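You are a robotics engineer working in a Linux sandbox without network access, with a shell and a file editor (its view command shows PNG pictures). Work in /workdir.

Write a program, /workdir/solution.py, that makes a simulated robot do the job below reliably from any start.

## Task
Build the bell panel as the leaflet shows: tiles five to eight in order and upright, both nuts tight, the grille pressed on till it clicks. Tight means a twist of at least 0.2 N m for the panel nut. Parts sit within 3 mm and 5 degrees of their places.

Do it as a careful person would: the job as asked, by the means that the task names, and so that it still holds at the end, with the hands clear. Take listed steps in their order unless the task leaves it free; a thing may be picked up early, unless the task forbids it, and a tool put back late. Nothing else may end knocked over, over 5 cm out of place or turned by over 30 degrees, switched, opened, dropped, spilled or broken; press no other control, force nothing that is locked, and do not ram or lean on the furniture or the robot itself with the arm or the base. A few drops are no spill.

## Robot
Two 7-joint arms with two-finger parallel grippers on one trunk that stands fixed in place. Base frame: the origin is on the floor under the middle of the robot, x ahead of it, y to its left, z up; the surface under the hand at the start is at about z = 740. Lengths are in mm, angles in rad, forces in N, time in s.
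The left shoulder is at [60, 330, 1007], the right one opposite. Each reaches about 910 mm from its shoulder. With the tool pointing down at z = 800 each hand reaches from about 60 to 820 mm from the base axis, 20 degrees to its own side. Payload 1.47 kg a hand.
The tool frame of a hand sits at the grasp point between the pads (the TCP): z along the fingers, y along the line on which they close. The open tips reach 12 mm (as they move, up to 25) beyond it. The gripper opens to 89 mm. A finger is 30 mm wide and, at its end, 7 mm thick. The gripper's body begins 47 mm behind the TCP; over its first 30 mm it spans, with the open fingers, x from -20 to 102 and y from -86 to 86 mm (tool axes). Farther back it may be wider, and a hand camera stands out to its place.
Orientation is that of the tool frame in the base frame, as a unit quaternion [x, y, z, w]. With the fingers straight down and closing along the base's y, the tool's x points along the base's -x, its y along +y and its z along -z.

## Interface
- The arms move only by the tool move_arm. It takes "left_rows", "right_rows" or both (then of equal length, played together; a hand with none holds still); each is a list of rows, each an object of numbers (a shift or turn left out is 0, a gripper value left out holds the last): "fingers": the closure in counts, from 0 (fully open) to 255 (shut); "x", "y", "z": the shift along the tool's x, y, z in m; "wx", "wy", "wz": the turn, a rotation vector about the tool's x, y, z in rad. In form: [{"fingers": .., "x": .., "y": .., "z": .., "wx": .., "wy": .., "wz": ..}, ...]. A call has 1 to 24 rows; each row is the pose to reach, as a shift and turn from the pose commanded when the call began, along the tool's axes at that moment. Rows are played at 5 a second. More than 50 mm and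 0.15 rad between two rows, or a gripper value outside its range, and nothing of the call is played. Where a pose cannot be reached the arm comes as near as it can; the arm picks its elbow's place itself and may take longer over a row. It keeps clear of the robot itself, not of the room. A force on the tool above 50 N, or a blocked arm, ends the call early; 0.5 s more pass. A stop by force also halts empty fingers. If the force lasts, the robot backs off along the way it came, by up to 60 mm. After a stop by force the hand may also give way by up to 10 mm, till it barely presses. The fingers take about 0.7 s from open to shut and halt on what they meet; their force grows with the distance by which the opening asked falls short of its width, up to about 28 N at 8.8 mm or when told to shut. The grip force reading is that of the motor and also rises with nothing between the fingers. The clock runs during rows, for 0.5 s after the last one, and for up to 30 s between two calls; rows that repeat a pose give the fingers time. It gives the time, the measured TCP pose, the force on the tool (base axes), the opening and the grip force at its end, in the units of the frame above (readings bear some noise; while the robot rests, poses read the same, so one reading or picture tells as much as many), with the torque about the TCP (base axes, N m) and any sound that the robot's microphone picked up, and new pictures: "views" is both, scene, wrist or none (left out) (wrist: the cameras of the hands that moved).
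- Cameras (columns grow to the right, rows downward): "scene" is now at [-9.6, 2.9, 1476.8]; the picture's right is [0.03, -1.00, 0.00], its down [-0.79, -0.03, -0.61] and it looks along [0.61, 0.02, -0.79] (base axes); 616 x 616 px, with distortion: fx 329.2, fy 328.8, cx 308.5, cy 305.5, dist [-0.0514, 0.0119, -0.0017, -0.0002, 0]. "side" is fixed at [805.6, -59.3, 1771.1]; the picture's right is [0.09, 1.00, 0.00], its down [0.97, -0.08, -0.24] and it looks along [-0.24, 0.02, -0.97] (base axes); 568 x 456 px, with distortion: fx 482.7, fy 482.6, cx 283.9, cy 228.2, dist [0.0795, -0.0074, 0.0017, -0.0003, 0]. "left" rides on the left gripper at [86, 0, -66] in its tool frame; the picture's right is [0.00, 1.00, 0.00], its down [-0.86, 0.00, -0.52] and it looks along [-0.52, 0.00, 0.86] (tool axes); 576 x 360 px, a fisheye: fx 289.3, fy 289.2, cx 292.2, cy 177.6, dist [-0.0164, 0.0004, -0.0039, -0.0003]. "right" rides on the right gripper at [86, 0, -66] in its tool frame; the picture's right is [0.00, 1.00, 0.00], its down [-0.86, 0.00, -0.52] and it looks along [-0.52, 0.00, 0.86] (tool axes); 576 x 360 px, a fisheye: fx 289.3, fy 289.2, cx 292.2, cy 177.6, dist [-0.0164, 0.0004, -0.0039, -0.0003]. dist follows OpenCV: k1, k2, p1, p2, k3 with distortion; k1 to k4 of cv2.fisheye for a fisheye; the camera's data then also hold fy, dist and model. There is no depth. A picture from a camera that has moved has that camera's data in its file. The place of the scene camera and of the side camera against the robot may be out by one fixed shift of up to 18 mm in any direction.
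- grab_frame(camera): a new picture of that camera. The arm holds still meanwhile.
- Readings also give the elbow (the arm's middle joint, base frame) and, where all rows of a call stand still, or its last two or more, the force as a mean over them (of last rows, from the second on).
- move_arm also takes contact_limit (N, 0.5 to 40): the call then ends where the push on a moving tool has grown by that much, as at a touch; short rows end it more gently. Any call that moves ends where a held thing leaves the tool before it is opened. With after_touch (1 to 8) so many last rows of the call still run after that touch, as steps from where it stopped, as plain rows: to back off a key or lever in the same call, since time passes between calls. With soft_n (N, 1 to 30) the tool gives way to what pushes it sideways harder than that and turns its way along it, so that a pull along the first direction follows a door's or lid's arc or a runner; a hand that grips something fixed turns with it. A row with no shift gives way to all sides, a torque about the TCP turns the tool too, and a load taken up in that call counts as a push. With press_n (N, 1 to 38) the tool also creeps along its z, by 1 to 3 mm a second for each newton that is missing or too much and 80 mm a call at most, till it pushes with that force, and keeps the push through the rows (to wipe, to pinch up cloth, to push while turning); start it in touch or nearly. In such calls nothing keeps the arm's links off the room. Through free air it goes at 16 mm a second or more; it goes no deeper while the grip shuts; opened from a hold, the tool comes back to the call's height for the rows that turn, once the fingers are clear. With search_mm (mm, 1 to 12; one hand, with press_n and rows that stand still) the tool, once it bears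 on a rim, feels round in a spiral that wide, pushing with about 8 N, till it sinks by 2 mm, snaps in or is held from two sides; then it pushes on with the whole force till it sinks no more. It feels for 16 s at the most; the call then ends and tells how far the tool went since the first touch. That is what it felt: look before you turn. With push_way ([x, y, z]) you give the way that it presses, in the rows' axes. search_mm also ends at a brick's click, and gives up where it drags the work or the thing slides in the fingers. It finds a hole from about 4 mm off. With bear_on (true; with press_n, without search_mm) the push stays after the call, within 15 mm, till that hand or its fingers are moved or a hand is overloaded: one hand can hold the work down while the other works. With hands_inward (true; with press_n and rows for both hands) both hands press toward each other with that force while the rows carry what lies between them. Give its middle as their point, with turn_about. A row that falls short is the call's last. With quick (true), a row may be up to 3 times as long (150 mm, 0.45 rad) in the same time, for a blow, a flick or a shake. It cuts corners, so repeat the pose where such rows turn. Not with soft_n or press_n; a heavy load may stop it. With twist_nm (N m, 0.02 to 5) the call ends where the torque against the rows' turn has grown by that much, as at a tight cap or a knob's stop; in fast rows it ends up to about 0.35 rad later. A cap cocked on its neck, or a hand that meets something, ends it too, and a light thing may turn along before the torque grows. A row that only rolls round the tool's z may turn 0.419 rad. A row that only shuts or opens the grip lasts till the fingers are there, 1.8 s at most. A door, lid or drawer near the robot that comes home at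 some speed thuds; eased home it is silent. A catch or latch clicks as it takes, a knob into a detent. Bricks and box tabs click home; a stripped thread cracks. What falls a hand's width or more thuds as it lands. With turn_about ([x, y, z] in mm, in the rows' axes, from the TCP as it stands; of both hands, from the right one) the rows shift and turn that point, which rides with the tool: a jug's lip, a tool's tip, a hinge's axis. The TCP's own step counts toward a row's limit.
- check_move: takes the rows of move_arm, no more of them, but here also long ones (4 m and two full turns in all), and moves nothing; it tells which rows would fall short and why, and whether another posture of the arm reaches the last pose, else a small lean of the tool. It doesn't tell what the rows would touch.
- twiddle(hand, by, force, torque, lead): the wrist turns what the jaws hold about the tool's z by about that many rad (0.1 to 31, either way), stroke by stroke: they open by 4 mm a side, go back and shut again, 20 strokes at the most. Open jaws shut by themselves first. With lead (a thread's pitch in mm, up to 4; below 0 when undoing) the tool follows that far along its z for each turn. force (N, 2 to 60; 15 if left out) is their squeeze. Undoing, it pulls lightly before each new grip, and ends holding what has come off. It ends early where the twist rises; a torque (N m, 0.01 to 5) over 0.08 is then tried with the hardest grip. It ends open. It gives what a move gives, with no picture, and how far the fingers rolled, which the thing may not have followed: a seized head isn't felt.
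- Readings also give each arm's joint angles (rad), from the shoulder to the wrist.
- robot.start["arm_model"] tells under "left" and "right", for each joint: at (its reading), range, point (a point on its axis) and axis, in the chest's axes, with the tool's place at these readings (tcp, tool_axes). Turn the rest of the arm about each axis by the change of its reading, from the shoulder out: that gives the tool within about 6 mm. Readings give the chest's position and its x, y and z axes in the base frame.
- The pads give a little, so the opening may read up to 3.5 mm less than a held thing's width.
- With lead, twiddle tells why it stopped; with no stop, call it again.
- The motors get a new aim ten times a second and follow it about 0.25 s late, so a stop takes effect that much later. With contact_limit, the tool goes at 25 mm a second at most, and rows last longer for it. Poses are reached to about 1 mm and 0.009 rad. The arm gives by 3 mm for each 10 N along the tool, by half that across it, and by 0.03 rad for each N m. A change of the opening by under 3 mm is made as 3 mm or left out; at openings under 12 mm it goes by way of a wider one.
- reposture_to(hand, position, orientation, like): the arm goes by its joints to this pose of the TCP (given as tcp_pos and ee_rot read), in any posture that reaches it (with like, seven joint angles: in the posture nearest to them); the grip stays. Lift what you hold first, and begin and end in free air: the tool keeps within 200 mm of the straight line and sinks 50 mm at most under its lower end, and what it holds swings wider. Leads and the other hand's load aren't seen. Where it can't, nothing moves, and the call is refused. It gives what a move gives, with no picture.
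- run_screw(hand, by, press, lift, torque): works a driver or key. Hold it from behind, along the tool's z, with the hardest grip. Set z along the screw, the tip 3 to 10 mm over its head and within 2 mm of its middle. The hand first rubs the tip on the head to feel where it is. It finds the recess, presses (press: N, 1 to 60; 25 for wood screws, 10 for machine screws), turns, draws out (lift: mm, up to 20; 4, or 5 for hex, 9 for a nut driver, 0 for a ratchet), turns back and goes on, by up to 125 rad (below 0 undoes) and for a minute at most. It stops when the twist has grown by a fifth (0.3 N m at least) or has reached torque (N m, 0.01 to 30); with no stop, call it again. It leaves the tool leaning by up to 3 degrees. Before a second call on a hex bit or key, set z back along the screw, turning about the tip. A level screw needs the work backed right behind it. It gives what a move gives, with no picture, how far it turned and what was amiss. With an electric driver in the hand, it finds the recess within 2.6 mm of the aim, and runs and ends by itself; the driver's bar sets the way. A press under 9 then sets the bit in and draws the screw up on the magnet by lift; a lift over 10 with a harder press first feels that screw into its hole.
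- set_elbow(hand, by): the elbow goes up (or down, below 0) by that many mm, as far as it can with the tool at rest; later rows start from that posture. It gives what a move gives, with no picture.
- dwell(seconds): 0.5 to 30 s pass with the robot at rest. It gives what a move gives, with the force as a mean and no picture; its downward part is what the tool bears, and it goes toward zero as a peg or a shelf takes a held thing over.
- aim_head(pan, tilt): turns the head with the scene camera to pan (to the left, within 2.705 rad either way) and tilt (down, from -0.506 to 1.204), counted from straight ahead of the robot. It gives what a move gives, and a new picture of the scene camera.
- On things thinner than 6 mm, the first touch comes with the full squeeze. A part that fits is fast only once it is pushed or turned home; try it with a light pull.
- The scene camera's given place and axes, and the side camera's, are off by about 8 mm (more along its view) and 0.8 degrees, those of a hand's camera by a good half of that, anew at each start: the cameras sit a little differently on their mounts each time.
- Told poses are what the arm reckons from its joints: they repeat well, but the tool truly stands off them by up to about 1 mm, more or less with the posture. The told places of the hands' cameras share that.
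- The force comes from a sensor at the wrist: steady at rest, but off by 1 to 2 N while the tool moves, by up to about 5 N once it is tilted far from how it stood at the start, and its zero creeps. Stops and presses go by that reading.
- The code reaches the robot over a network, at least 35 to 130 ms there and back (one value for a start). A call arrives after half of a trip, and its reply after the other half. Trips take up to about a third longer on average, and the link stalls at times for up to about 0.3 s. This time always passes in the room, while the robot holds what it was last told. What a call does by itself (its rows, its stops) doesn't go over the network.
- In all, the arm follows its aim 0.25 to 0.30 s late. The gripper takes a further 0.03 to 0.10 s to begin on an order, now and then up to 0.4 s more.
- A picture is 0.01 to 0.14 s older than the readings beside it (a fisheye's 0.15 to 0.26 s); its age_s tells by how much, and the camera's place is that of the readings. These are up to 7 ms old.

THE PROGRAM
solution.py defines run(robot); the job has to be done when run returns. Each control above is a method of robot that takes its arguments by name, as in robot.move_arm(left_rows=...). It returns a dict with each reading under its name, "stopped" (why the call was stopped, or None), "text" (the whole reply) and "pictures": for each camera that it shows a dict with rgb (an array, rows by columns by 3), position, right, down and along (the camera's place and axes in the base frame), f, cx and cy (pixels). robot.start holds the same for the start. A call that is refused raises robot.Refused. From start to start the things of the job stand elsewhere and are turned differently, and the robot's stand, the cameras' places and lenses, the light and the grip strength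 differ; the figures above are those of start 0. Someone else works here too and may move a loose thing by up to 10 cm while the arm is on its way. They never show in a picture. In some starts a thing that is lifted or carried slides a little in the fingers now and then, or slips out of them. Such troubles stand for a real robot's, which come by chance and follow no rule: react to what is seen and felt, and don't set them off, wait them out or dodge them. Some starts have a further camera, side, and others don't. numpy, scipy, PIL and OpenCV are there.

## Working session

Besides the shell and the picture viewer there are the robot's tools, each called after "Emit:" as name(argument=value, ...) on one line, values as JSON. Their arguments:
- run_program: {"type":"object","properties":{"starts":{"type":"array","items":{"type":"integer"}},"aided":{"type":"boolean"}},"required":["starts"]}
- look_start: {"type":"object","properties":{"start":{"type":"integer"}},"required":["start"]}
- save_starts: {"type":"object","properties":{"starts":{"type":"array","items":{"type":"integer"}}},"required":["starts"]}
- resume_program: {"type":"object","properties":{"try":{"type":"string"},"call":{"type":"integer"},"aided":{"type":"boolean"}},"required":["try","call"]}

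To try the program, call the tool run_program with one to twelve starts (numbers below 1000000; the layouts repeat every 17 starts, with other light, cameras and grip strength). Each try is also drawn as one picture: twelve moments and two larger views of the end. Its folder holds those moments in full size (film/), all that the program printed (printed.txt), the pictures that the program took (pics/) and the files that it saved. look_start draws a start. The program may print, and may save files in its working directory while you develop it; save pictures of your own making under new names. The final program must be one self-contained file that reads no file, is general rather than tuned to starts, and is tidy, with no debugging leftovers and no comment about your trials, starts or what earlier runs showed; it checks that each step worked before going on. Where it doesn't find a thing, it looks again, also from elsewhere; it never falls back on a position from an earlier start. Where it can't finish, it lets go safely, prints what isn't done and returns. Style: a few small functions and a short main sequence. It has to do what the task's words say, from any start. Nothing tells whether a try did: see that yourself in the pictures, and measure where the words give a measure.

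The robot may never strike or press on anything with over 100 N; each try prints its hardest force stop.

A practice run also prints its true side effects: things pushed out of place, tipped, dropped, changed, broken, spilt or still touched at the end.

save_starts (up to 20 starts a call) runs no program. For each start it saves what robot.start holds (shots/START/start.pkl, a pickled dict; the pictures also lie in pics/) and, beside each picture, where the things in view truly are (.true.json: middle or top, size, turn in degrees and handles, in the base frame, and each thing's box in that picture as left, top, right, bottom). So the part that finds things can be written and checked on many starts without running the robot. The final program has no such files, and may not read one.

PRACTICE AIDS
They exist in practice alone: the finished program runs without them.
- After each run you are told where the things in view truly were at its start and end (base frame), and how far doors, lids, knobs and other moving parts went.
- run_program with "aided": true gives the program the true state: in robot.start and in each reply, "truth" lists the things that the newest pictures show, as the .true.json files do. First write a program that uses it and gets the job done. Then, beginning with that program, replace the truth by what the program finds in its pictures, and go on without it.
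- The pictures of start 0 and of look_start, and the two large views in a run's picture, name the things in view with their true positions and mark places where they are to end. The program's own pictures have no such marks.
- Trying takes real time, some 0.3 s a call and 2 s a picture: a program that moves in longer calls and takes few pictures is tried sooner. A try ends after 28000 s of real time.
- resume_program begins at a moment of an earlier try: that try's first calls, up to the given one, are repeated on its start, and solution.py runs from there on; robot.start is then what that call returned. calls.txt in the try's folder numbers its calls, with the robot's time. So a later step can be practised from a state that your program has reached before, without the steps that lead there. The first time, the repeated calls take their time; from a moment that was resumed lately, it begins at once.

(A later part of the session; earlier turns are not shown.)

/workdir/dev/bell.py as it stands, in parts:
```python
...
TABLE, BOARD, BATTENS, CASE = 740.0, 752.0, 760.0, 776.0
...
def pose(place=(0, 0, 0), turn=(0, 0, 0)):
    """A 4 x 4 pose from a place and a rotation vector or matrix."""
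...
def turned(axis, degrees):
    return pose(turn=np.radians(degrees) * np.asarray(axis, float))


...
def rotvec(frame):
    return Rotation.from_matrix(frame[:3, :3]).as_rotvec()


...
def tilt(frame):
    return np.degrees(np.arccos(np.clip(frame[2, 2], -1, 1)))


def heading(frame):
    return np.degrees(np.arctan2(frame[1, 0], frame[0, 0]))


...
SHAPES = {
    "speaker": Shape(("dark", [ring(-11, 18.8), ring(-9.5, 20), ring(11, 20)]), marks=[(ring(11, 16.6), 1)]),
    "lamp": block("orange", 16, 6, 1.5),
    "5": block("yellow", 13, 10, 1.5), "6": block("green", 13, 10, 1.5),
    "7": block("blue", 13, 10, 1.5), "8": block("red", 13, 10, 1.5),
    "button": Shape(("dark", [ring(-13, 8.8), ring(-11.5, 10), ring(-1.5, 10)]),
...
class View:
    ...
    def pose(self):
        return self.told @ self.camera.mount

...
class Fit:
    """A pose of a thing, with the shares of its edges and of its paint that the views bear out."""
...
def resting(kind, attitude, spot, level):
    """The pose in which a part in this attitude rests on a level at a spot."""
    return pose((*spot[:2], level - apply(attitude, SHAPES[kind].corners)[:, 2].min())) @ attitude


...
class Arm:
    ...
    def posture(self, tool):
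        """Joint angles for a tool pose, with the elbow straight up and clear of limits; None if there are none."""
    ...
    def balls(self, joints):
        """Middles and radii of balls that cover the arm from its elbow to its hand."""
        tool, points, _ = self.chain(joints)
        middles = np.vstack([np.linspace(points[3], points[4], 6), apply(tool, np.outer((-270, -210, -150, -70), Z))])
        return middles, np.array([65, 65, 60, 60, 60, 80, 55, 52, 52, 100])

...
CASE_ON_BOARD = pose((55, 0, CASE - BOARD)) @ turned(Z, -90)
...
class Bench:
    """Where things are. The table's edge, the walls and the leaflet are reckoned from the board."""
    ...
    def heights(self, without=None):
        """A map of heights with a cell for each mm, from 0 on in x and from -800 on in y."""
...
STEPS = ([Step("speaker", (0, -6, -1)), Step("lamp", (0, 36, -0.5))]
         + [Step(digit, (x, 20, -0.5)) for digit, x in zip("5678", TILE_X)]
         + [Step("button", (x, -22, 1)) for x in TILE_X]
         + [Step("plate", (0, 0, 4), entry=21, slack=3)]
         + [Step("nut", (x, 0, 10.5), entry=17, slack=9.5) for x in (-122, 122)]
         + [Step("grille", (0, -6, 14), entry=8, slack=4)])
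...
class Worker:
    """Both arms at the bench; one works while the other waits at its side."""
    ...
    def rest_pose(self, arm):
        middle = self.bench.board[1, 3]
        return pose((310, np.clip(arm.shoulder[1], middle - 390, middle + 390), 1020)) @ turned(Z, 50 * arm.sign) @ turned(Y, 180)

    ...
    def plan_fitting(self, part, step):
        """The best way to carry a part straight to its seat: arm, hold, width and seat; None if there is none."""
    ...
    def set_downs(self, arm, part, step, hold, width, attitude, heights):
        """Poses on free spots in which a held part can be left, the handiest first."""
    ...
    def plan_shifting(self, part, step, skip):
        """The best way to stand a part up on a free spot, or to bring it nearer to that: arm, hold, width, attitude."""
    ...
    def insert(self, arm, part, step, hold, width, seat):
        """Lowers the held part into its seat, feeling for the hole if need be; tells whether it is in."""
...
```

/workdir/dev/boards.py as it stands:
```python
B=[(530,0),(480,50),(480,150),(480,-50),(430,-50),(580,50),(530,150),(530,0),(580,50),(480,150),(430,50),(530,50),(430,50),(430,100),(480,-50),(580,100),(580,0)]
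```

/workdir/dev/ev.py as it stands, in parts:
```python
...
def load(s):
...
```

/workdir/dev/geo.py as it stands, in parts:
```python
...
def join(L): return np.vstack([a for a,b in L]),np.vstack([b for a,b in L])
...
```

```bash
cd /workdir && sed -n 820,1300p dev/bell.py
```

```text
    def overview(self, arm, stations, height):
        return [view for x, y in stations
                for view in self.look_round(apply(self.bench.board, np.array([x, y * arm.sign, 0])), height, arm)]

    def get_to_know(self):
        """Looks over the whole bench, calibrating each wrist camera on the case and the board on the way."""
        bench, seen = self.bench, []
        for arm in self.arms:
            views = self.overview(arm, [(-10, 320), (0, 120)], 950)
            close = self.look_round(bench.case[:3, 3], 860, arm)
            if len(views) < 4 or len(close) < 3:
                raise Stuck("the bench cannot be looked over")
            bench.case = refine(views + close, SHAPES["case"], bench.case, FLAT, reach=8, calibrate=True)
            bare = apply(bench.board, grid(range(-140, 141, 10), np.r_[-330:-160:10, 170:340:10], [0]))
            colours = [v.rgb[v.index(v.project(bare))][v.open[v.index(v.project(bare))] > 0] for v in views]
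            arm.camera.white = np.float32(np.median(np.vstack(colours), axis=0) / (0.6, 0.5, 0.43))
            seen += views + close
        bench.board = refine(seen, SHAPES["board"], bench.board, FLAT, reach=6)
        self.find_plate(seen)
        self.take_stock(seen, bench.board[:3, 3], (230, 470))

    def best_views(self, views, spot):
        showing = [v for v in views if v.open[v.index(v.project(spot + np.array([[0, 0, 0], [0, 0, 18]])))].all()]
        return sorted(showing, key=lambda view: norm(view.pose[:3, 3] - spot))[:4]

    def find_plate(self, views):
        """Finds the face plate where it was, or else round about there."""
        bench, spot = self.bench, self.bench.plate[:3, 3]
        views = self.best_views(views, spot) or views
        for radius, levels in ((15, [bench.plate[2, 3] - 4]), (130, [BATTENS - 3, CASE + 14])):
            fit = locate(views, "plate", spot, levels, radius, [])
            if fit.edges > 0.5:
                bench.plate = fit.pose
                return fit
        return None

    def take_stock(self, views, middle, half, on_panel=False):
        """Notes the loose parts that the views show round a spot, in place of those known there before."""
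        bench = self.bench
        xs, ys = (np.arange(m - h, m + h, 2.0) for m, h in zip(middle, half))
        points = grid(xs, ys, [BOARD + 8]).reshape(len(xs), len(ys), 3)
        masks = []
        for view in views:
            eye = view.pose[:3, 3]

            def meets(frame, z):
                return apply(inv(frame), eye + (points - eye) * (z - eye[2]) / (BOARD + 8 - eye[2]))

            mask = (meets(bench.board, TABLE)[..., 0] > TABLE_FRONT) & (meets(bench.board, BOARD + 8)[..., 0] < LEAFLET + 10 + 70 * on_panel)
            for frame, z in [] if on_panel else [(bench.case, CASE), (bench.case, BOARD + 6), (bench.plate, bench.plate[2, 3])]:
                mask &= (np.abs(meets(frame, z)[..., :2]) > (140, 53)).any(2)
            masks.append(mask.astype(np.float32))
        bench.loose = [part for part in bench.loose if (np.abs(part.place - middle)[:2] > half).any()]
        for kind, spots in striking_spots(views, points, masks).items():
            wanted = PARTS[kind] - sum(step.kind == kind for step in bench.fitted)
            found = []
            for spot in [s for s in spots if wanted and not self.taken(s, 0)][:wanted + 4 + 8 * on_panel]:
                near = self.best_views(views, spot)
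                if near and sum(fit.quality > 0.7 for fit in found) < wanted:
                    found.append(locate(near, kind, spot, bench.levels(spot), 16, bench.covers()))
            for fit in sorted(found, key=lambda f: -f.quality):
                if wanted and fit.quality > (0.62 if kind == "grille" else 0.52) and not self.taken(fit.place, 4):
                    bench.loose.append(fit)
                    wanted -= 1

    def taken(self, spot, margin):
        """Whether a known part stands at this spot."""
        things = [(p.kind, p.place) for p in self.bench.loose]
        things += [(s.kind, (self.bench.case @ s.seat)[:3, 3]) for s in self.bench.fitted if s.kind != "plate"]
        return any(norm((place - spot)[:2]) < SHAPES[kind].corners.max() + margin for kind, place in things)

    def search(self, kind, near):
        """Looks for a missing part: round the spot where it last was, then everywhere, then from elsewhere."""
        bench = self.bench
        for wider in range(0 if near is not None else 1, 3):
            if wider:
                stations = ([(-10, 320), (0, 120)], [(-110, 380), (110, 380), (110, 210), (-110, 210), (-110, 50), (110, 50)])[wider - 1]
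                views = [view for arm in self.arms for view in self.overview(arm, stations, 990 - 40 * wider)]
                middle, half = bench.board[:3, 3], (250, 500)
            else:
                views, middle, half = self.look_round(near, 900), near, (130, 130)
            for on_panel in (False, True):
                if views:
                    self.take_stock(views, middle, half, on_panel)
                if any(part.kind == kind for part in bench.loose):
                    return
        raise Stuck("it was not found")

    def right_way_up(self, views, part):
        """Settles which end of a tile or of the lamp is the top, and which way a tile's digit stands."""
        frames = [part.pose @ flip for flip in (turned(Z, 0), turned(Z, 180), turned(X, 180), turned(Y, 180))]
        outward = apply(inv(self.bench.board), part.place) / (160, 350, 1e9)
        outward = self.bench.board[:3, :3] @ np.where(np.abs(outward) > 0.97, np.sign(outward), 0)
        scores = [frame[:3, 2] @ (0.1 * outward + 0.02 * Z) for frame in frames]
        if part.kind != "lamp":
            matches = [digit_match(views, part.kind, frame) for frame in frames]
            scores = [score + match - 0.3 * frame[2, 2] for score, match, frame in zip(scores, matches, frames)]
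            scores = [score + 0.15 * frame[2, 2] for score, frame in zip(scores, frames)]
        part.pose = frames[int(np.argmax(scores))]

    def inspect(self, step, near):
        """Finds a part for this step and measures it from close by."""
        bench, kind = self.bench, step.kind
        for _ in range(5):
            if kind == "plate":
                part = self.find_plate(self.look_round(bench.plate[:3, 3], 860)) or self.find_plate(self.look_round(bench.plate[:3, 3], 980))
                if part and norm((part.place - self.arm_near(part.place))[:2]) < 80:
                    return part
                continue
            if not any(part.kind == kind for part in bench.loose):
                self.search(kind, near)
            seat = (bench.case @ step.seat)[:3, 3]
            known = min((p for p in bench.loose if p.kind == kind), key=lambda p: norm(p.place - seat))
            views = self.look_round(known.place, max(832, known.place[2] + 68))
            near = known.place
            part = views and locate(views, kind, near, bench.levels(near), 14, bench.covers())
            bench.loose.remove(known)
            if part and part.quality > 0.45:
                if not SHAPES[kind].round:
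                    self.right_way_up(views, part)
                bench.loose.append(part)
                return part
            if views:
                self.take_stock(self.look_round(near, 900), near, (130, 130))
        raise Stuck("it was not found")

    def arm_near(self, spot):
        return self.nearest_arms(spot)[0].tool[:3, 3]

    # ------------------------------------------------------------ planning

    def plan_fitting(self, part, step):
        """The best way to carry a part straight to its seat: arm, hold, width and seat; None if there is none."""
        if tilt(part.pose) > (3 if part.kind == "nut" else 40):
            return None
        heights, plans = self.bench.heights(without=part), []
        for arm in self.arms:
            @functools.lru_cache(None)
            def seating(way, width):
                hold = next(h for h, w in top_holds(part.kind) if w == width)
                return self.pose_cost(arm, self.bench.case @ step.seat @ turned(Z, way - heading(hold)) @ hold, width + ROOM_TO_LEAVE, heights)

            for hold, width in top_holds(part.kind):
                tool = part.pose @ hold
                cost = 5 * abs(tool[2, 1]) + width / 10
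                if abs(tool[2, 1]) < 0.35 and (cost := cost + self.pose_cost(arm, tool, width + ROOM_TO_PICK, heights)) < np.inf:
                    for seat in step.seats(self.bench.case):
                        way = round(heading(inv(self.bench.case) @ seat @ hold)) % 360
                        swing = norm(rotvec(seat @ inv(part.pose)))
                        reach = norm((seat[:3, 3] - arm.shoulder)[:2]) + norm((part.place - arm.shoulder)[:2])
                        plans.append((cost + seating(way, width) + 0.1 * swing + reach / 500, arm, hold, width, seat))
        best = min(plans, key=lambda plan: plan[0], default=[np.inf])
        return best[1:] if best[0] < np.inf else None

    def free_spots(self, part, step, heights):
        """Bare spots on the board that the arm nearest the part's seat reaches well, the handiest first."""
        seat = (self.bench.case @ step.seat)[:3, 3]
        shoulder = self.nearest_arms(seat)[0].shoulder
        spots = apply(self.bench.board, grid(range(-120, 121, 30), range(-310, 311, 31), [0]))
        room = cv2.distanceTransform((heights < BOARD + 2).astype(np.uint8), cv2.DIST_L2, 5)
        room = room[spots[:, 1].astype(int) + 800, spots[:, 0].astype(int)] - SHAPES[part.kind].corners.max()
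        reach = norm((spots - shoulder)[:, :2], axis=1)
        order = np.argsort(norm(spots - part.place, axis=1) + norm(spots - seat, axis=1) - 6 * np.minimum(room, 55))
        return [spots[i] for i in order if room[i] > 22 and 280 < reach[i] < 660]

    def set_downs(self, arm, part, step, hold, width, attitude, heights):
        """Poses on free spots in which a held part can be left, the handiest first."""
        for spot in self.free_spots(part, step, heights)[:24]:
            options = []
            for way in range(0, 360, 30):
                frame = pose(spot) @ turned(Z, way) @ attitude
                toward = frame[:3, 2] @ unit((arm.shoulder - spot) * (1, 1, 0))
                if tilt(frame) < 45 or toward > 0:
                    cost = self.pose_cost(arm, frame @ hold, width + ROOM_TO_PICK, heights)
                    options += [(cost + 0.2 * norm(rotvec(frame @ inv(part.pose))), frame)] * (cost < 3)
            yield from (frame for _, frame in sorted(options, key=lambda option: option[0]))

    def plan_shifting(self, part, step, skip):
        """The best way to stand a part up on a free spot, or to bring it nearer to that: arm, hold, width, attitude."""
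        heights, plans, tried = self.bench.heights(without=part), [], 0
        for cost, hold, width, attitude in side_holds(part, heights):
            plans += [(cost + norm(part.place - arm.shoulder) / 300, arm, hold, width, attitude) for arm in self.arms]
        for i, (cost, arm, hold, width, attitude) in enumerate(plans):
            plans[i] = (cost + self.pose_cost(arm, part.pose @ hold, width + ROOM_TO_PICK, heights), *plans[i][1:])
        for cost, arm, hold, width, attitude in sorted(plans, key=lambda plan: plan[0]):
            if cost < np.inf and next(self.set_downs(arm, part, step, hold, width, attitude, heights), None) is not None:
                tried += 1
                if tried > skip:
                    return arm, hold, width, attitude
        return None

    # ------------------------------------------------------------ handling

    def holding(self, arm, width):
        return abs(arm.opening - width + 0.5) < 2.5

    def let_go(self, arm, opening):
        arm.grip(opening)
        arm.load = np.zeros((0, 3))
        arm.move(hovering(arm.aim, arm.opening))

    def pick(self, arm, part, hold, width):
        """Takes a part and lifts it; gives the hold as it came about, or None if the part isn't in the hand."""
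        self.take_turn(arm)
        tool = part.pose @ hold
        arm.grip(width + ROOM_TO_PICK)
        if not self.travel(arm, hovering(tool, arm.opening)):
            return None
        if arm.feel(tool) < 2:
            hold = hold @ pose(apply(inv(tool), arm.tool[:3, 3]) * (1, 0, 1))
            arm.grip(0)
            if self.holding(arm, width):
                self.bench.loose = [other for other in self.bench.loose if other is not part]
                arm.load = apply(inv(hold), SHAPES[part.kind].corners)
                arm.move(hovering(arm.aim, width, arm.load), pace=20)
                if self.holding(arm, width):
                    return hold
        self.let_go(arm, max(width + ROOM_TO_PICK, arm.opening + ROOM_TO_LEAVE))
        return None

    def set_down(self, arm, part, step, hold, width, attitude):
        """Leaves the held part on a free spot of the board."""
        for frame in self.set_downs(arm, part, step, hold, width, attitude, self.bench.heights(without=part)):
            tool = frame @ hold
            there = self.travel(arm, hovering(tool, width, arm.load))
            if not self.holding(arm, width):
                return self.lose(arm, part, hold)
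            if there and arm.feel(raised(tool, -2), limit=3) < 9:
                return self.lose(arm, part, hold, width + ROOM_TO_PICK)
            arm.move(hovering(arm.aim, width, arm.load))
        raise Stuck("there is no room to set it down")

    def lose(self, arm, part, hold, opening=None):
        """Notes the part as lying under the hand, and takes the hand away."""
        frame = arm.tool @ inv(hold)
        frame[2, 3] = min(frame[2, 3], CASE + 12)
        if part.kind == "plate":
            self.bench.plate = frame
        else:
            self.bench.loose.append(Fit([], part.kind, frame))
        self.let_go(arm, opening or arm.opening)

    def aim_at(self, arm, part, hold, seat):
        """Corrects the seat and the hold by a picture that shows both the case and the held part."""
        bench, view = self.bench, arm.look()
        self.last_view = view
        shape, frame = SHAPES[part.kind], arm.tool @ inv(hold)
        give = IN_GRIP[:5] + (0.05 if part.kind == "plate" else IN_GRIP[5],)
        seen = refine([view], shape, frame, give, axes=arm.tool[:3, :3], reach=8)
        if Fit([view], part.kind, seen).edges > max(0.5, Fit([view], part.kind, frame).edges + 0.1):
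            frame = seen
        if not any(step.kind == "plate" for step in bench.fitted) and part.kind != "plate":
            covers = [(shape, frame)] + [(SHAPES[s.kind], bench.case @ s.seat) for s in bench.fitted]
            case = refine([view], SHAPES["case"], bench.case, LEVEL, covers)
            if Fit([view], "case", case, covers).edges > 0.5:
                seat = raised(case, CASE - case[2, 3]) @ inv(bench.case) @ seat
        return inv(frame) @ arm.tool, seat

    def insert(self, arm, part, step, hold, width, seat):
        """Lowers the held part into its seat, feeling for the hole if need be; tells whether it is in."""
        for _ in range(3):
            if not self.travel(arm, hovering(seat @ hold, width, arm.load)) or not self.holding(arm, width):
                return False
            hold, target = self.aim_at(arm, part, hold, seat)
            tool = target @ hold
            arm.move(raised(tool, step.entry + 5), pace=10, contact_limit=4)
            left = arm.feel(raised(tool, -3), limit=6) - 3
            if left > step.slack and self.holding(arm, width):
                arm.play([{"z": 0.0}] * 4, press_n=8, search_mm=4)
                left = arm.tool[2, 3] - tool[2, 3]
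            if left < step.slack:
                return self.holding(arm, width)
            arm.move(hovering(arm.tool, width, arm.load), pace=15)
        return False

    def tighten(self, arm, seat_height):
        """Runs the held nut down its stud till it is tight; tells whether it is."""
        for _ in range(6):
            arm.note(self.robot.twiddle(hand=arm.side, by=31, force=15, torque=0.3, lead=1.0))
            if arm.stopped and "torque" in arm.stopped:
                return arm.tool[2, 3] < seat_height + 2.5
        return False

    def press_home(self, arm, step):
        """Presses the grille with the finger tips till it clicks; tells whether it did."""
        top = (self.bench.case @ step.seat)[:3, 3] + 6 * Z
        arm.grip(18)
        arm.feel(pose(top + (tip_reach(18) - 3) * Z, arm.aim[:3, :3]))
        for force in (18, 28, 38):
            if "snap" in arm.heard or "click" in arm.heard:
                break
            arm.play([{"z": 0.0}] * 8, press_n=force)
        arm.move(raised(hovering(arm.tool, 18), 10))
        arm.grip(OPEN)
        return "snap" in arm.heard or "click" in arm.heard

    def seated(self, views, step):
        """Whether the views show the step's part in its seat."""
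        bench, kind = self.bench, step.kind
        covers = bench.covers() + [(SHAPES[s.kind], bench.case @ s.seat) for s in bench.fitted if s is not step]
        seat = bench.case @ step.seat
        fit = Fit(views, kind, refine(views, SHAPES[kind], seat, (1, 1, 1, 0.01, 0.01, 0.03), covers), covers)
        upright = kind not in "5678" or digit_match(views, kind, fit.pose) > digit_match(views, kind, fit.pose @ turned(Z, 180))
        self.last_fit = fit
        return fit.edges > 0.35 and norm(fit.place - seat[:3, 3]) < 3 and upright

    def fit(self, arm, part, step, hold, width, seat):
        """Puts the held part in its place and makes it fast; tells whether that worked."""
        arm.heard = ""
        if not self.insert(arm, part, step, hold, width, seat):
            if self.holding(arm, width):
                self.set_down(arm, part, step, hold, width, resting(part.kind, np.eye(4), (0, 0), 0))
            else:
                self.lose(arm, part, hold)
            return False
        fast = step.kind != "nut" or self.tighten(arm, (seat @ hold)[2, 3])
        self.let_go(arm, width + ROOM_TO_LEAVE)
        fast = fast and (step.kind != "grille" or self.press_home(arm, step))
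        arm.grip(OPEN)
        arm.move(raised(arm.aim, 10))
        if fast and (self.seated([arm.look()], step) or self.seated(self.look_round(seat[:3, 3], 850), step)):
            return True
        self.lose(arm, part, inv(seat) @ arm.tool)
        return False

    def do(self, step):
        """Does one step of the leaflet, looking again and trying again where something goes wrong."""
        misses, near = 0, None
        for _ in range(10):
            part = self.inspect(step, near)
            near = part.place
            direct = self.plan_fitting(part, step) if misses < 2 or part.kind == "plate" else None
            plan = direct or self.plan_shifting(part, step, skip=misses) or self.plan_shifting(part, step, skip=0)
            if not plan:
                raise Stuck("no hand can get hold of it")
            arm, hold, width, goal = plan
            hold = self.pick(arm, part, hold, width)
            misses = misses + 1 if hold is None else 0
            if hold is None:
                if part.kind != "plate" and part not in self.bench.loose:
                    self.bench.loose.append(part)
            elif not direct:
                self.set_down(arm, part, step, hold, width, goal)
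            elif self.fit(arm, part, step, hold, width, goal):
                return self.bench.fitted.append(step)
        raise Stuck("it would not go into its place")


def run(robot):
    worker = Worker(robot)
    try:
        worker.find_bench()
        worker.get_to_know()
        for step in STEPS:
            worker.do(step)
    except Stuck as reason:
        print("Not done:", reason)
    for arm in worker.arms:
        worker.rest(arm)
```

```bash
cd /workdir && cat solution.py; ls dev runs runs/012* | head -120; cat dev/t_bench.py; cat dev/lg.sh; cat summ.py; cat dev/boards.py; cat dev/mont.py
```

```text
import sys; sys.path.insert(0,'/workdir/dev')
from t1 import *
def run(robot):
    L,R=Arm(robot,'left'),Arm(robot,'right')
    zz=pick(R,[519,-206],764,90,56,depth=8)
    d=np.array([579.,0]); rim=zz-752+792
    R.jump([*d,860],down(0)); R.go([*d,rim+4],down(0),hold=2,views='wrist')
    R.go([*d,rim-17],down(0),contact_limit=4,step=3,views='wrist'); print('  SUNK',rim-R.p[2])
    R.go(R.p,None,fingers=counts(64),hold=3,views='wrist'); R.go(R.p+[0,0,30],views='wrist')
    R.go(R.p,None,fingers=counts(20),hold=5)
    R.go([*d,810],down(0),contact_limit=4,step=4,views='wrist'); print('top',R.p[2]-25.2)
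    for n in (10,18,26,35):
        R.r=r=robot.move_arm(right_rows=[dict(z=0.)]*8,press_n=n); print(n,r['text'],{k:v for k,v in r.items() if not k.startswith(('left','right','chest','text'))}); print('top',R.p[2]-25.2,r['right_contact_force'])
    R.go(R.p+[0,0,20]); R.go([*d,810],down(0),contact_limit=4,step=4,views='wrist'); print('top',R.p[2]-25.2)
    R.go(R.p+[0,0,40],fingers=0,hold=4,views='wrist')
dev:
__pycache__
bell.py
boards.py
calib_dev.py
cam.py
crops.py
ev.py
ev2.py
geo.py
ink.py
kin.py
lg.sh
mont.py
mot.py
parts4.pkl
rings.py
shapes_dev.py
t1.py
t_bench.py
vis.py

runs:
002_start0
003_start0
004_start0
005_start4
006_start17
006_start18
006_start19
006_start20
006_start21
006_start22
007_start0
008_start0
009_start0
010_start0
011_start0
012_start0

runs/012_start0:
calls.txt
film
film.png
log.txt
pics
printed.txt
solution.py
import sys,pickle,time,json,glob; sys.path.insert(0,'/workdir/dev')
from bell import *
np.set_printoptions(precision=1,suppress=True,linewidth=200)
exec(open('/workdir/dev/boards.py').read())
class Rb:
    class Refused(Exception): pass
for i in range(17):
    Rb.start=pickle.load(open(f'/workdir/shots/{i}/start.pkl','rb')); w=Worker(Rb); t0=time.time()
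    try: w.find_bench()
    except Exception as e: print(i,'FAIL',repr(e)); continue
    b=w.bench; print(i,b.board[:2,3]-B[i],'%.1f'%heading(b.board),b.case[:2,3]-B[i]-(55,0),'%.1f'%heading(b.case),'%.1fs'%(time.time()-t0))
grep -v "^jump" runs/$1/log.txt | sed -e 's/stopped in row.*got[^c]*c/STOP c/; s/clock.*real [0-9.]* \[[^]]*\]//' | cut -c1-${2:-170} | grep -v -e "^left_" -e "^right_" -e "^chest" -e "^head"
import pickle,json,glob,sys
for i in map(int,sys.argv[1:]):
    s=pickle.load(open(f'shots/{i}/start.pkl','rb'))
    print('==',i,s['left_tcp_pos'],s['right_tcp_pos'],s.get('head pan, tilt'),list(s['pictures']), s['pictures']['scene']['position'])
    seen={}
    for f in glob.glob(f'shots/{i}/pics/*.true.json'):
        for t in json.load(open(f))['things']:
            seen[(t['name'],tuple(t.get('centre',t.get('top',[]))))]=t
    out=[]
    for k in sorted(seen):
        t=seen[k]
        if 'yaw' not in t: out.append(str(t)); continue
        out.append('%s %s y%d%s'%(t['name'].replace('bell ','').replace('flat ','').replace('panel ','').replace(' tile','').replace('brown work ',''),[int(v) for v in t['centre']],t['yaw'],' T%d'%t['tilt'] if t['tilt'] else ''))
    print('   ','; '.join(out))
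B=[(530,0),(480,50),(480,150),(480,-50),(430,-50),(580,50),(530,150),(530,0),(580,50),(480,150),(430,50),(530,50),(430,50),(430,100),(480,-50),(580,100),(580,0)]
import sys,cv2,numpy as np
# usage: mont.py out cols scale files...
out,cols,sc=sys.argv[1],int(sys.argv[2]),float(sys.argv[3])
ims=[]
for f in sys.argv[4:]:
    im=cv2.imread(f)
    if 'left' in f or 'right' in f: im=im[::-1,::-1].copy()
    im=cv2.resize(im,None,fx=sc,fy=sc,interpolation=cv2.INTER_CUBIC if sc>1 else cv2.INTER_AREA)
    cv2.putText(im,f.split('/')[-1][:-4],(5,18),0,0.6,(255,0,255),2); ims.append(im)
H=max(i.shape[0] for i in ims);W=max(i.shape[1] for i in ims)
ims=[np.pad(i,((0,H-i.shape[0]),(0,W-i.shape[1]),(0,0))) for i in ims]
while len(ims)%cols: ims.append(np.zeros_like(ims[0]))
cv2.imwrite(out,np.vstack([np.hstack(ims[i:i+cols]) for i in range(0,len(ims),cols)]))
```

```bash
cd /workdir && python3 summ.py 0 1 2 3 4 5 6 7 8 9 10 11 12 13 14 15 16 2>&1 | cut -c1-600; cat dev/ev2.py | head -60
```

```text
== 0 [370.1, 127.5, 1104.7] [425.2, -182.3, 1038.0] [0.031, 0.909] ['scene', 'right', 'left', 'side'] [  -9.6    2.9 1476.8]
    button [427, 382, 750] y178 T90; button [458, 303, 765] y-175; button [526, 277, 765] y-151; button [646, 239, 765] y13; face plate [435, 0, 768] y-90; case [585, 0, 774] y-90; board [530, 0, 750] y-90; door speaker [629, -231, 763] y46; eight [446, 166, 763] y83; five [383, 343, 763] y142; seven [672, -8, 763] y57; six [497, 212, 763] y34; lamp [634, -379, 752] y165; nut [428, -250, 758] y131; nut [481, -343, 758] y-72; speaker grille [519, -206, 758] y178
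== 1 [397.8, 236.5, 1035.5] [384.8, -73.4, 1102.2] None ['scene', 'right', 'left', 'side'] [ 663.2   85.9 1810.5]
    button [379, 431, 750] y-175 T90; button [434, 306, 765] y61; button [508, 391, 765] y68; button [533, 245, 765] y-166; face plate [385, 50, 768] y-90; case [535, 50, 774] y-90; board [480, 50, 750] y-90; door speaker [322, -281, 763] y-76; eight [364, 299, 763] y-6; five [340, 365, 763] y72; seven [621, 111, 763] y26; six [538, 290, 763] y23; lamp [588, -213, 763] y-122; nut [309, -116, 749] y15 T31; nut [615, -292, 758] y-140; speaker grille [456, -247, 758] y-16
== 2 [440.7, 424.5, 1093.5] [388.6, -46.2, 1100.6] None ['scene', 'right', 'left', 'side'] [ 597.9  -39.6 1770.7]
    button [343, 352, 765] y119; button [490, 419, 765] y33; button [516, 462, 765] y51; button [606, 381, 765] y-9; face plate [385, 150, 768] y-90; door speaker [652, -132, 758] y79 T27; eight [614, 242, 763] y-85; five [319, 526, 753] y-124 T90; seven [582, 336, 763] y134; six [672, 491, 753] y-20 T90; {'name': 'letter box door of flat 8', 'centre': [342.0, -446.0, 1007.0], 'handles': [[319.0, -427.0, 990.0]], 'moves': 'turns', 'axis': [0.0, 0.0, -1.0], 'pivot': [475.0, -445.0, 954.0], 'now': 0.0, 'shut_open': [0.0, 88.0]}; {'name': 'letter flap of flat 8', 'centre': [342.0, -446.0, 1040.0]
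== 3 [424.3, 184.1, 1033.6] [425.6, -182.2, 1025.2] None ['scene', 'right', 'left', 'side'] [ 711.  -260.9 2058. ]
    button [476, 231, 765] y-84; button [544, 207, 765] y165; button [571, 280, 765] y104; button [620, 289, 765] y97; face plate [385, -50, 768] y-90; case [535, -50, 774] y-90; board [480, -50, 750] y-90; door speaker [630, -272, 763] y-14; eight [364, 187, 763] y59; five [295, 133, 750] y-20 T90; seven [628, 148, 763] y73; six [662, 49, 753] y130 T90; lamp [561, -365, 763] y-95; nut [455, -306, 758] y144; nut [512, -277, 758] y47; speaker grille [315, -236, 756] y-111 T23
== 4 [433.7, 161.7, 1014.5] [429.2, -173.6, 1046.5] None ['scene', 'right', 'left', 'side'] [ 416.2   87.2 2148.7]
    button [285, 287, 765] y0; button [391, 310, 753] y10; button [511, 222, 765] y59; button [572, 38, 765] y112; face plate [335, -50, 768] y-90; case [485, -50, 774] y-90; board [430, -50, 750] y-90; door speaker [549, -276, 763] y-143; eight [494, 324, 750] y-164 T90; five [473, 122, 763] y140; seven [245, 176, 750] y-75 T90; six [286, 154, 763] y-8; lamp [461, -416, 746] y-179 T90; nut [490, -226, 758] y-122; nut [604, -119, 753] y91 T90; speaker grille [323, -311, 758] y0
== 5 [379.4, 265.1, 1097.1] [383.9, -79.5, 1066.1] None ['scene', 'right', 'left', 'side'] [ 377.3  -70.6 1776.2]
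    button [556, 246, 765] y64; button [576, 396, 765] y22; button [644, 399, 765] y-180; button [693, 336, 765] y-96; face plate [485, 50, 768] y-90; case [635, 50, 774] y-90; board [580, 50, 750] y-90; door speaker [749, -246, 759] y19 T33; eight [731, -64, 763] y-75; five [486, 249, 763] y-40; seven [512, 381, 763] y82; six [390, 294, 750] y66 T90; lamp [635, -318, 752] y-175; nut [410, -287, 749] y-110 T30; nut [733, -122, 758] y166; speaker grille [490, -217, 758] y-61
== 6 [384.4, 258.2, 1074.7] [461.5, -24.3, 1030.5] None ['scene', 'right', 'left', 'side'] [ 102.5 -586.  1200.7]
    button [328, 499, 749] y-90 T106; button [553, 479, 765] y-18; button [569, 334, 765] y58; button [688, 463, 765] y35; face plate [435, 150, 768] y-90; case [585, 150, 774] y-90; board [530, 150, 750] y-90; door speaker [417, -211, 758] y158 T28; eight [414, 428, 763] y-68; five [601, 524, 753] y159 T90; seven [670, 225, 763] y93; six [520, 321, 763] y39; lamp [597, -168, 763] y-54; nut [485, -152, 758] y-173; nut [670, -3, 758] y-135; speaker grille [506, -87, 758] y19
== 7 [387.7, 252.8, 1056.6] [432.2, -166.4, 1056.8] None ['scene', 'right', 'left', 'side'] [ 606.7  126.6 2146.5]
    button [443, 344, 765] y-172; button [491, 243, 765] y-34; button [534, 167, 765] y142; button [556, 326, 765] y58; face plate [435, 0, 768] y-90; case [585, 0, 774] y-90; board [530, 0, 750] y-90; door speaker [507, -282, 763] y102; eight [471, 190, 763] y173; five [538, 211, 763] y80; seven [653, 385, 750] y-10 T90; six [393, 193, 763] y3; lamp [590, -368, 752] y-14; nut [487, -183, 758] y117; nut [561, -236, 758] y4; speaker grille [438, -355, 756] y95 T23
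== 8 [417.4, 198.6, 1077.0] [452.0, -99.9, 1015.1] None ['scene', 'right', 'left', 'side'] [ 270.8 -181.  2121.3]
    button [532, 306, 765] y-119; button [583, 347, 765] y-122; button [708, -26, 765] y176; button [717, 301, 765] y41; face plate [485, 50, 768] y-90; case [635, 50, 774] y-90; board [580, 50, 750] y-90; door speaker [427, -187, 763] y-163; eight [611, 267, 763] y28; five [677, 431, 753] y-85 T90; seven [764, 54, 753] y-68 T90; six [651, 321, 763] y-40; lamp [620, -324, 746] y140 T90; nut [551, -128, 758] y117; nut [614, -183, 758] y-75; speaker grille [750, -158, 755] y110 T19
== 9 [432.5, 363.7, 1060.4] [462.7, 3.3, 1056.6] None ['scene', 'right', 'left', 'side'] [ 580.2   68.4 1774.8]
    button [461, 470, 765] y95; button [524, 530, 750] y178 T90; button [553, 313, 765] y-174; button [577, 487, 765] y30; face plate [385, 150, 768] y-90; case [535, 150, 774] y-90; board [480, 150, 750] y-90; door speaker [602, -31, 763] y61; eight [631, 82, 763] y5; five [502, 354, 763] y7; seven [400, 341, 763] y-76; six [325, 439, 763] y2; lamp [476, -166, 763] y85; nut [498, -31, 758] y86; nut [627, 27, 758] y88; speaker grille [335, -193, 755] y157 T20
== 10 [517.8, 339.1, 1041.5] [380.2, -93.4, 1092.3] None ['scene', 'right', 'left', 'side'] [ 591.2 -159.9 1758.1]
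    button [321, 215, 765] y178; button [440, 437, 749] y42 T100; button [453, 264, 765] y-133; button [574, 271, 765] y5; face plate [335, 50, 768] y-90; case [485, 50, 774] y-90; board [430, 50, 750] y-90; door speaker [577, -67, 763] y54; eight [587, 359, 763] y-1; five [605, 429, 753] y-110 T90; seven [378, 272, 763] y105; six [493, 351, 763] y-107; lamp [440, -295, 763] y-4; nut [292, -262, 758] y-161; nut [368, -198, 758] y95; speaker grille [268, -174, 758] y1 T26
== 11 [374.4, 271.2, 1105.5] [443.6, -131.8, 1052.7] None ['scene', 'right', 'left', 'side'] [ 676.1 -603.2 1578.8]
    button [495, 366, 765] y-15; button [595, 295, 765] y98; button [675, 348, 765] y30; button [687, 64, 765] y148; face plate [435, 50, 768] y-90; case [585, 50, 774] y-90; board [530, 50, 750] y-90; door speaker [686, -233, 763] y40; eight [442, 265, 763] y43; five [596, 229, 763] y105; seven [380, 362, 763] y-156; six [679, 191, 763] y-93; lamp [553, -320, 746] y49 T90; nut [422, -165, 758] y-1; nut [680, -24, 758] y-74; speaker grille [361, -246, 755] y101 T20
== 12 [379.7, 265.7, 1105.7] [382.0, -85.9, 1088.7] None ['scene', 'right', 'left', 'side'] [ 217.9  -23.2 1775.8]
    button [230, 378, 749] y-42 T103; button [417, 322, 765] y-132; button [543, 319, 765] y-107; button [552, 239, 765] y-137; face plate [335, 50, 768] y-90; case [485, 50, 774] y-90; board [430, 50, 750] y-90; door speaker [577, -277, 763] y81; eight [572, 27, 763] y-156; five [358, 289, 763] y-70; seven [272, 301, 763] y140; six [573, 361, 763] y85; lamp [445, -279, 763] y-49; nut [303, -193, 758] y96; nut [483, -132, 758] y175; speaker grille [333, -264, 758] y156
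== 13 [454.5, 441.6, 1091.4] [461.8, 27.5, 1027.9] None ['scene', 'right', 'left', 'side'] [ 764.4  -34.7 2086.8]
    button [299, 487, 750] y0 T90; button [421, 435, 765] y63; button [484, 374, 765] y-66; button [578, 221, 765] y-85; face plate [335, 100, 768] y-90; case [485, 100, 774] y-90; board [430, 100, 750] y-90; door speaker [559, -85, 763] y31; eight [242, 306, 753] y22 T90; five [346, 427, 763] y-170; seven [583, 446, 763] y-127; six [459, 336, 763] y-92; lamp [497, -189, 763] y2; nut [308, -194, 758] y136; nut [367, -154, 758] y-70; speaker grille [584, -239, 755] y115 T18
== 14 [404.7, 224.5, 1027.4] [445.1, -127.5, 1055.1] [-0.089, 0.977] ['scene', 'right', 'left', 'side'] [ -15.3   -7.7 1470.8]
    button [325, 172, 765] y-41; button [475, 342, 749] y-179 T100; button [519, 294, 765] y49; button [605, 295, 765] y-8; face plate [385, -50, 768] y-90; case [535, -50, 774] y-90; board [480, -50, 750] y-90; door speaker [415, -248, 763] y114; eight [454, 125, 763] y-161; five [375, 224, 763] y-44; seven [675, 92, 750] y83 T90; six [371, 119, 763] y-95; lamp [515, -385, 763] y-147; nut [357, -399, 758] y134; nut [424, -322, 758] y-166; speaker grille [523, -265, 758] y-15
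== 15 [200.0, 588.0, 1079.3] [461.2, -37.0, 1002.9] None ['scene', 'right', 'left', 'side'] [ 175.1  249.7 1825.2]
    button [410, 370, 753] y-6; button [468, 329, 765] y12; button [556, 274, 765] y-18; button [603, 397, 765] y-81; face plate [485, 100, 768] y-90; case [635, 100, 774] y-90; board [580, 100, 750] y-90; door speaker [736, 131, 763] y-119; eight [470, 277, 763] y28; five [479, 397, 763] y132; seven [695, 349, 763] y159; six [715, 275, 763] y-121; lamp [628, -221, 763] y144; nut [440, -221, 758] y-94; nut [505, -144, 758] y-144; speaker grille [744, -20, 757] y-101 T25
== 16 [360.4, 154.5, 1100.2] [416.4, -202.7, 1071.0] None ['scene', 'right', 'left', 'side'] [ 143.2 -647.9 1883.8]
    button [410, 336, 753] y106; button [448, 174, 765] y-13; button [604, 270, 765] y-165; button [708, 144, 765] y-176; face plate [485, 0, 768] y-90; door speaker [499, -290, 763] y177; eight [533, 170, 763] y-55; five [621, 331, 763] y-113; seven [453, 238, 763] y104; six [498, 303, 763] y-67; {'name': 'letter box door of flat 8', 'centre': [442.0, -596.0, 1007.0], 'handles': [[419.0, -577.0, 990.0]], 'moves': 'turns', 'axis': [0.0, 0.0, -1.0], 'pivot': [575.0, -595.0, 954.0], 'now': 0.0, 'shut_open': [0.0, 88.0]}; {'name': 'letter flap of flat 8', 'centre': [442.0, -596.0, 1040.0], 'handl
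from ev import *
for s in map(int,sys.argv[1:]):
    d,groups,case=load(s); V=[v for g in groups if g[0]=='survey' for v in g[2]]; t0=time.time()
    board=case@pose((0,-55,-24)); covers=[(SHAPES['board'],board)]
    spots=striking_spots(V,board[:2,3],(215,450)); print(s,'%.1fs'%(time.time()-t0))
    for k,S in spots.items():
        T=[t for t in d['T'] if KIND.get(t['name'])==k]; out=[]
        L=apply(np.linalg.inv(case),S); S=S[~((abs(L[:,0])<143)&((abs(L[:,1])<54)|(abs(L[:,1]+150)<54)))]
        for i,p in enumerate(S[:{'nut':14,'button':14}.get(k,3)]):
            vs=sorted([v for v in V if v.open[v.index(v.project(p[None]))][0]],key=lambda v:np.linalg.norm(v.pose[:3,3]-p))[:4]
            if not vs: continue
            F=locate(vs,k,p,(TABLE,BOARD),14,covers)
            e=min(T,key=lambda t:np.linalg.norm(F.place-t['centre'])); dist=np.linalg.norm(F.place-e['centre'])
            near=min(d['T'],key=lambda t:np.linalg.norm(F.place-t['centre'])); nn=KIND.get(near['name']) if np.linalg.norm(F.place-near['centre'])<25 else '-'
            if dist<12: out.append('[%d:OK %.0f/%.0f T%d/%d q%.2f n%d]'%(i,np.linalg.norm(p[:2]-e['centre'][:2]),dist,tilt(F.pose),e['tilt'],F.quality,len(vs)))
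            elif F.quality>0.3: out.append('%d:%s q%.2f'%(i,nn,F.quality))
        print('  ',k,len(S),*out, 'MISSING' if sum('OK' in o for o in out)<len(T) else '')
    print('%.0fs'%(time.time()-t0))
```

```bash
cd /workdir && cat > dev/t_plan.py <<'EOF'
import sys,pickle,time,json,glob; sys.path.insert(0,'/workdir/dev')
from bell import *
np.set_printoptions(precision=0,suppress=True,linewidth=200)
exec(open('/workdir/dev/boards.py').read())
def kind_of(n):
    for k,v in (('five','5'),('six','6'),('seven','7'),('eight','8'),('lamp','lamp'),('grille','grille'),('door speaker','speaker'),('button','button'),('nut','nut')):
        if k in n and 'letter' not in n: return v
def things(i):
    seen={}
    for f in glob.glob(f'/workdir/shots/{i}/pics/*.true.json'):
        for t in json.load(open(f))['things']:
            if 'yaw' in t and kind_of(t['name']): seen[(t['name'],tuple(t['centre']))]=t
    return list(seen.values())
class Rb:
    class Refused(Exception): pass
def world(i,rng):
    Rb.start=pickle.load(open(f'/workdir/shots/{i}/start.pkl','rb')); w=Worker(Rb)
    board=pose((*B[i],BOARD)); w.bench=Bench(board,board@CASE_ON_BOARD)
    w.waiting = {a.side: b.balls(b.posture(w.rest_pose(b))) for a, b in (w.arms, w.arms[::-1])}
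    for t in things(i):
        k=kind_of(t['name']); c=np.array(t['centre'],float); T=t['tilt']
        if T==0: att=turned(Z,t['yaw'])
        else:
            o=(c[:2]-B[i])/(160,350); o=np.where(abs(o)==abs(o).max(),np.sign(o),0); a=np.degrees(np.arctan2(o[1],o[0]))+(rng.uniform(-45,45) if T>45 else 0)
            att=turned(Z,a)@turned(Y,T)
            if not SHAPES[k].round:
                att=min([att@turned(Z,b) for b in rng.permutation([0,90,180,270])],key=lambda A:round(abs(resting(k,A,c,TABLE)[2,3]-c[2])))
            c=resting(k,att,c,TABLE)[:3,3] if T>45 else c
        w.bench.loose.append(Fit([],k,pose(c)@att))
    return w
def simulate(w,verbose=True):
    out=[]; ok=True
    for step in STEPS:
        t0=time.time(); seat=(w.bench.case@step.seat)[:3,3]
        if step.kind=='plate': part=Fit([],'plate',w.bench.plate)
        else:
            c=[p for p in w.bench.loose if p.kind==step.kind]
            if not c: continue
            part=min(c,key=lambda p:norm(p.place-seat))
        s='%s'%step.kind+('(T%d)'%tilt(part.pose) if tilt(part.pose)>1 else '')
        for n in range(5):
            d=w.plan_fitting(part,step)
            if d: s+=' '+d[0].side[0].upper(); break
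            p=w.plan_shifting(part,step,0)
            if not p: s+=' STUCK@%s'%part.place; ok=False; break
            arm,hold,width,att=p
            f=next(w.set_downs(arm,part,step,hold,width,att,w.bench.heights(without=part)))
            s+=' %s[%d>%d,w%d,T%d]'%(arm.side[0],180-tilt(part.pose@hold),180-tilt(f@hold),width,tilt(f))
            if tilt(f)<45: f=resting(part.kind,turned(Z,heading(f)),f[:3,3],BOARD)
            part.pose=f; part.place=f[:3,3]
        else: s+=' LOOP'; ok=False
        w.bench.loose=[p for p in w.bench.loose if p is not part]; w.bench.fitted.append(step)
        out.append(s+(' %.0fs'%(time.time()-t0) if time.time()-t0>2 else ''))
    return ok,out
if __name__=='__main__':
    for i in map(int,sys.argv[1:]):
        w=world(i,np.random.default_rng(i)); t0=time.time(); ok,out=simulate(w); print(i,'OK' if ok else 'FAIL','%.0fs'%(time.time()-t0),'; '.join(out),flush=True)
EOF
OMP_NUM_THREADS=1 python3 dev/t_plan.py 0 1 2 3
```

```text
Traceback (most recent call last):
  File "/workdir/dev/t_plan.py", line 57, in <module>
    w=world(i,np.random.default_rng(i)); t0=time.time(); ok,out=simulate(w); print(i,'OK' if ok else 'FAIL','%.0fs'%(time.time()-t0),'; '.join(out),flush=True)
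                                                                ~~~~~~~~^^^
  File "/workdir/dev/t_plan.py", line 44, in simulate
    p=w.plan_shifting(part,step,0)
  File "/workdir/dev/bell.py", line 1006, in plan_shifting
    if cost < np.inf and next(self.set_downs(arm, part, step, hold, width, attitude, heights), None) is not None:
                         ~~~~^^^^^^^^^^^^^^^^^^^^^^^^^^^^^^^^^^^^^^^^^^^^^^^^^^^^^^^^^^^^^^^^^^^^^^^
  File "/workdir/dev/bell.py", line 995, in set_downs
    options += [(cost + 0.2 * norm(rotvec(frame @ inv(part.pose))), frame)] * (cost < 3)
               ~~~~~~~~~~~~~~~~~~~~~~~~~~~~~~~~~~~~~~~~~~~~~~~~~~~~~~~~~~~~~^~~~~~~~~~~~
TypeError: can't multiply sequence by non-int of type 'numpy.bool'
```

```bash
cd /workdir && python3 - <<'EOF'
s=open('dev/bell.py').read()
s=s.replace("""                    options += [(cost + 0.2 * norm(rotvec(frame @ inv(part.pose))), frame)] * (cost < 3)
""","""                    if cost < 3:
                        options.append((cost + 0.2 * norm(rotvec(frame @ inv(part.pose))), frame))
""")
open('dev/bell.py','w').write(s)
EOF
export OMP_NUM_THREADS=1 OPENBLAS_NUM_THREADS=1; (python3 dev/t_plan.py 0 1 2 3 4 5 6 7 8 > /tmp/a.txt 2>&1 &  python3 dev/t_plan.py 9 10 11 12 13 14 15 16 > /tmp/b.txt 2>&1; wait); cat /tmp/a.txt /tmp/b.txt
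```

```text
0 FAIL 11s speaker R; lamp R; 5 L; 6 L; 7 R; 8 L; button L; button L; button L; button(T90) l[15>69,w20,T5] L; plate l[0>0,w274,T0] l[0>0,w274,T0] l[0>0,w274,T0] l[0>0,w274,T0] l[0>0,w274,T0] LOOP 7s; nut R; nut R; grille R
1 FAIL 12s speaker R; lamp R; 5 L; 6 L; 7 L; 8 L; button L; button L; button L; button(T90) l[15>69,w20,T5] L; plate l[0>0,w274,T0] l[0>0,w274,T0] l[0>0,w274,T0] l[0>0,w274,T0] l[0>0,w274,T0] LOOP 7s; nut(T30) r[10>21,w26,T0] L; nut R; grille R
2 FAIL 16s speaker(T26) r[10>17,w40,T0] L; lamp R; 5(T90) l[25>65,w20,T0] L; 6(T90) l[20>20,w20,T90] l[55>35,w20,T0] L 3s; 7 L; 8 l[0>0,w26,T0] R; button L; button L; button L; button L; plate l[0>0,w274,T0] l[0>0,w274,T0] l[0>0,w274,T0] l[0>0,w274,T0] l[0>0,w274,T0] LOOP 7s; nut L; nut R; grille R
3 FAIL 14s speaker R; lamp R; 5(T90) r[35>55,w26,T0] L; 6(T90) l[10>10,w20,T90] l[35>55,w20,T0] L 3s; 7 L; 8 L; button L; button L; button L; button L; plate l[0>0,w274,T0] l[0>0,w274,T0] l[0>0,w274,T0] l[0>0,w274,T0] l[0>0,w274,T0] LOOP 7s; nut R; nut R; grille(T22) r[0>23,w56,T0] R
4 FAIL 26s speaker R; lamp(T90) STUCK@[ 461. -416.  746.]; 5 L; 6 L; 7(T90) r[25>65,w26,T0] L; 8(T90) l[25>65,w26,T0] L; button L; button L; button L; button l[5>5,w16,T0] L 10s; plate l[0>0,w274,T0] l[0>0,w274,T0] l[0>0,w274,T0] l[0>0,w274,T0] l[0>0,w274,T0] LOOP 7s; nut(T90) r[5>5,w26,T89] l[25>64,w26,T0] L 3s; nut R; grille R
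5 FAIL 21s speaker(T32) r[20>53,w40,T0] R; lamp r[0>0,w32,T0] L; 5 L; 6(T90) r[35>55,w26,T0] L; 7 L; 8 r[10>10,w26,T0] R 2s; button L; button L; button L; button L; plate l[0>0,w274,T0] l[0>0,w274,T0] l[0>0,w274,T0] l[0>0,w274,T0] l[0>0,w274,T0] LOOP 7s; nut r[10>10,w26,T0] L 5s; nut(T29) r[5>25,w26,T0] R; grille R
6 FAIL 13s speaker(T27) R; lamp r[0>0,w32,T0] L 2s; 5(T90) l[25>65,w20,T0] L; 6 L; 7 L; 8 L; button L; button L; button L; button(T106) r[60>34,w16,T11] L; plate l[0>0,w274,T0] l[0>0,w274,T0] l[0>0,w274,T0] l[0>0,w274,T0] l[0>0,w274,T0] LOOP 6s; nut L; nut R; grille L
7 FAIL 11s speaker R; lamp R; 5 L; 6 L; 7(T90) l[20>64,w26,T6] L; 8 L; button L; button L; button L; button L; plate l[0>0,w274,T0] l[0>0,w274,T0] l[0>0,w274,T0] l[0>0,w274,T0] l[0>0,w274,T0] LOOP 6s; nut R; nut R; grille(T22) R
8 FAIL 16s speaker R; lamp(T90) r[20>64,w32,T6] L; 5(T90) l[25>65,w20,T0] L; 6 L; 7(T90) l[30>30,w20,T89] r[10>68,w20,T11] R 4s; 8 L; button L; button R; button L; button L; plate l[0>0,w274,T0] l[0>0,w274,T0] l[0>0,w274,T0] l[0>0,w274,T0] l[0>0,w274,T0] LOOP 6s; nut L; nut R; grille(T18) r[20>39,w56,T0] R
9 FAIL 10s speaker L; lamp R; 5 L; 6 L; 7 L; 8 L; button L; button L; button L; button(T90) l[15>69,w20,T5] L; plate l[0>0,w274,T0] l[0>0,w274,T0] l[0>0,w274,T0] l[0>0,w274,T0] l[0>0,w274,T0] LOOP 6s; nut L; nut R; grille(T19) R
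10 FAIL 16s speaker R; lamp R; 5(T90) l[35>37,w20,T18] L; 6 L; 7 L; 8 L; button L; button L; button L; button(T100) l[20>68,w20,T11] L; plate l[0>0,w274,T0] l[0>0,w274,T0] l[0>0,w274,T0] l[0>0,w274,T0] l[0>0,w274,T0] LOOP 6s; nut R; nut r[5>5,w26,T0] R 5s; grille(T25) L
11 FAIL 12s speaker R; lamp(T90) r[30>54,w32,T6] R; 5 L; 6 L; 7 L; 8 L; button L; button L; button L; button L; plate l[0>0,w274,T0] l[0>0,w274,T0] l[0>0,w274,T0] l[0>0,w274,T0] l[0>0,w274,T0] LOOP 7s; nut L; nut R; grille(T19) r[5>15,w56,T0] R
12 FAIL 16s speaker R; lamp R; 5 L; 6 L; 7 l[10>10,w20,T0] L; 8 L; button L; button L; button L; button(T103) l[20>33,w20,T89] l[0>0,w20,T89] l[0>0,w20,T89] l[0>0,w20,T89] l[0>0,w20,T89] LOOP 5s; plate l[0>0,w274,T0] l[0>0,w274,T0] l[0>0,w274,T0] l[0>0,w274,T0] l[0>0,w274,T0] LOOP 6s; nut L; nut R; grille R
13 FAIL 12s speaker L; lamp R; 5 L; 6 L; 7 L; 8(T90) r[20>64,w20,T6] L; button L; button L; button L; button(T90) l[15>69,w20,T5] L; plate l[0>0,w274,T0] l[0>0,w274,T0] l[0>0,w274,T0] l[0>0,w274,T0] l[0>0,w274,T0] LOOP 7s; nut R; nut R; grille(T18) R
14 FAIL 14s speaker R; lamp R; 5 L; 6 L; 7(T90) r[20>20,w26,T90] l[20>64,w26,T6] L 3s; 8 L; button L; button L; button L; button(T100) l[20>68,w20,T11] L; plate l[0>0,w274,T0] l[0>0,w274,T0] l[0>0,w274,T0] l[0>0,w274,T0] l[0>0,w274,T0] LOOP 7s; nut R; nut R; grille R
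15 FAIL 12s speaker L; lamp r[0>0,w32,T0] L; 5 L; 6 L; 7 L; 8 L; button L; button L; button L; button L; plate l[0>0,w274,T0] l[0>0,w274,T0] l[0>0,w274,T0] l[0>0,w274,T0] l[0>0,w274,T0] LOOP 6s; nut L; nut R; grille(T25) r[20>45,w56,T0] L
16 FAIL 18s speaker R; lamp R; 5 L; 6 L; 7 L; 8 R; button L; button L; button L; button L; plate l[0>0,w274,T0] l[0>0,w274,T0] l[0>0,w274,T0] l[0>0,w274,T0] l[0>0,w274,T0] LOOP 7s; nut r[0>0,w26,T0] L 7s; nut R; grille(T25) r[20>45,w56,T0] R
```

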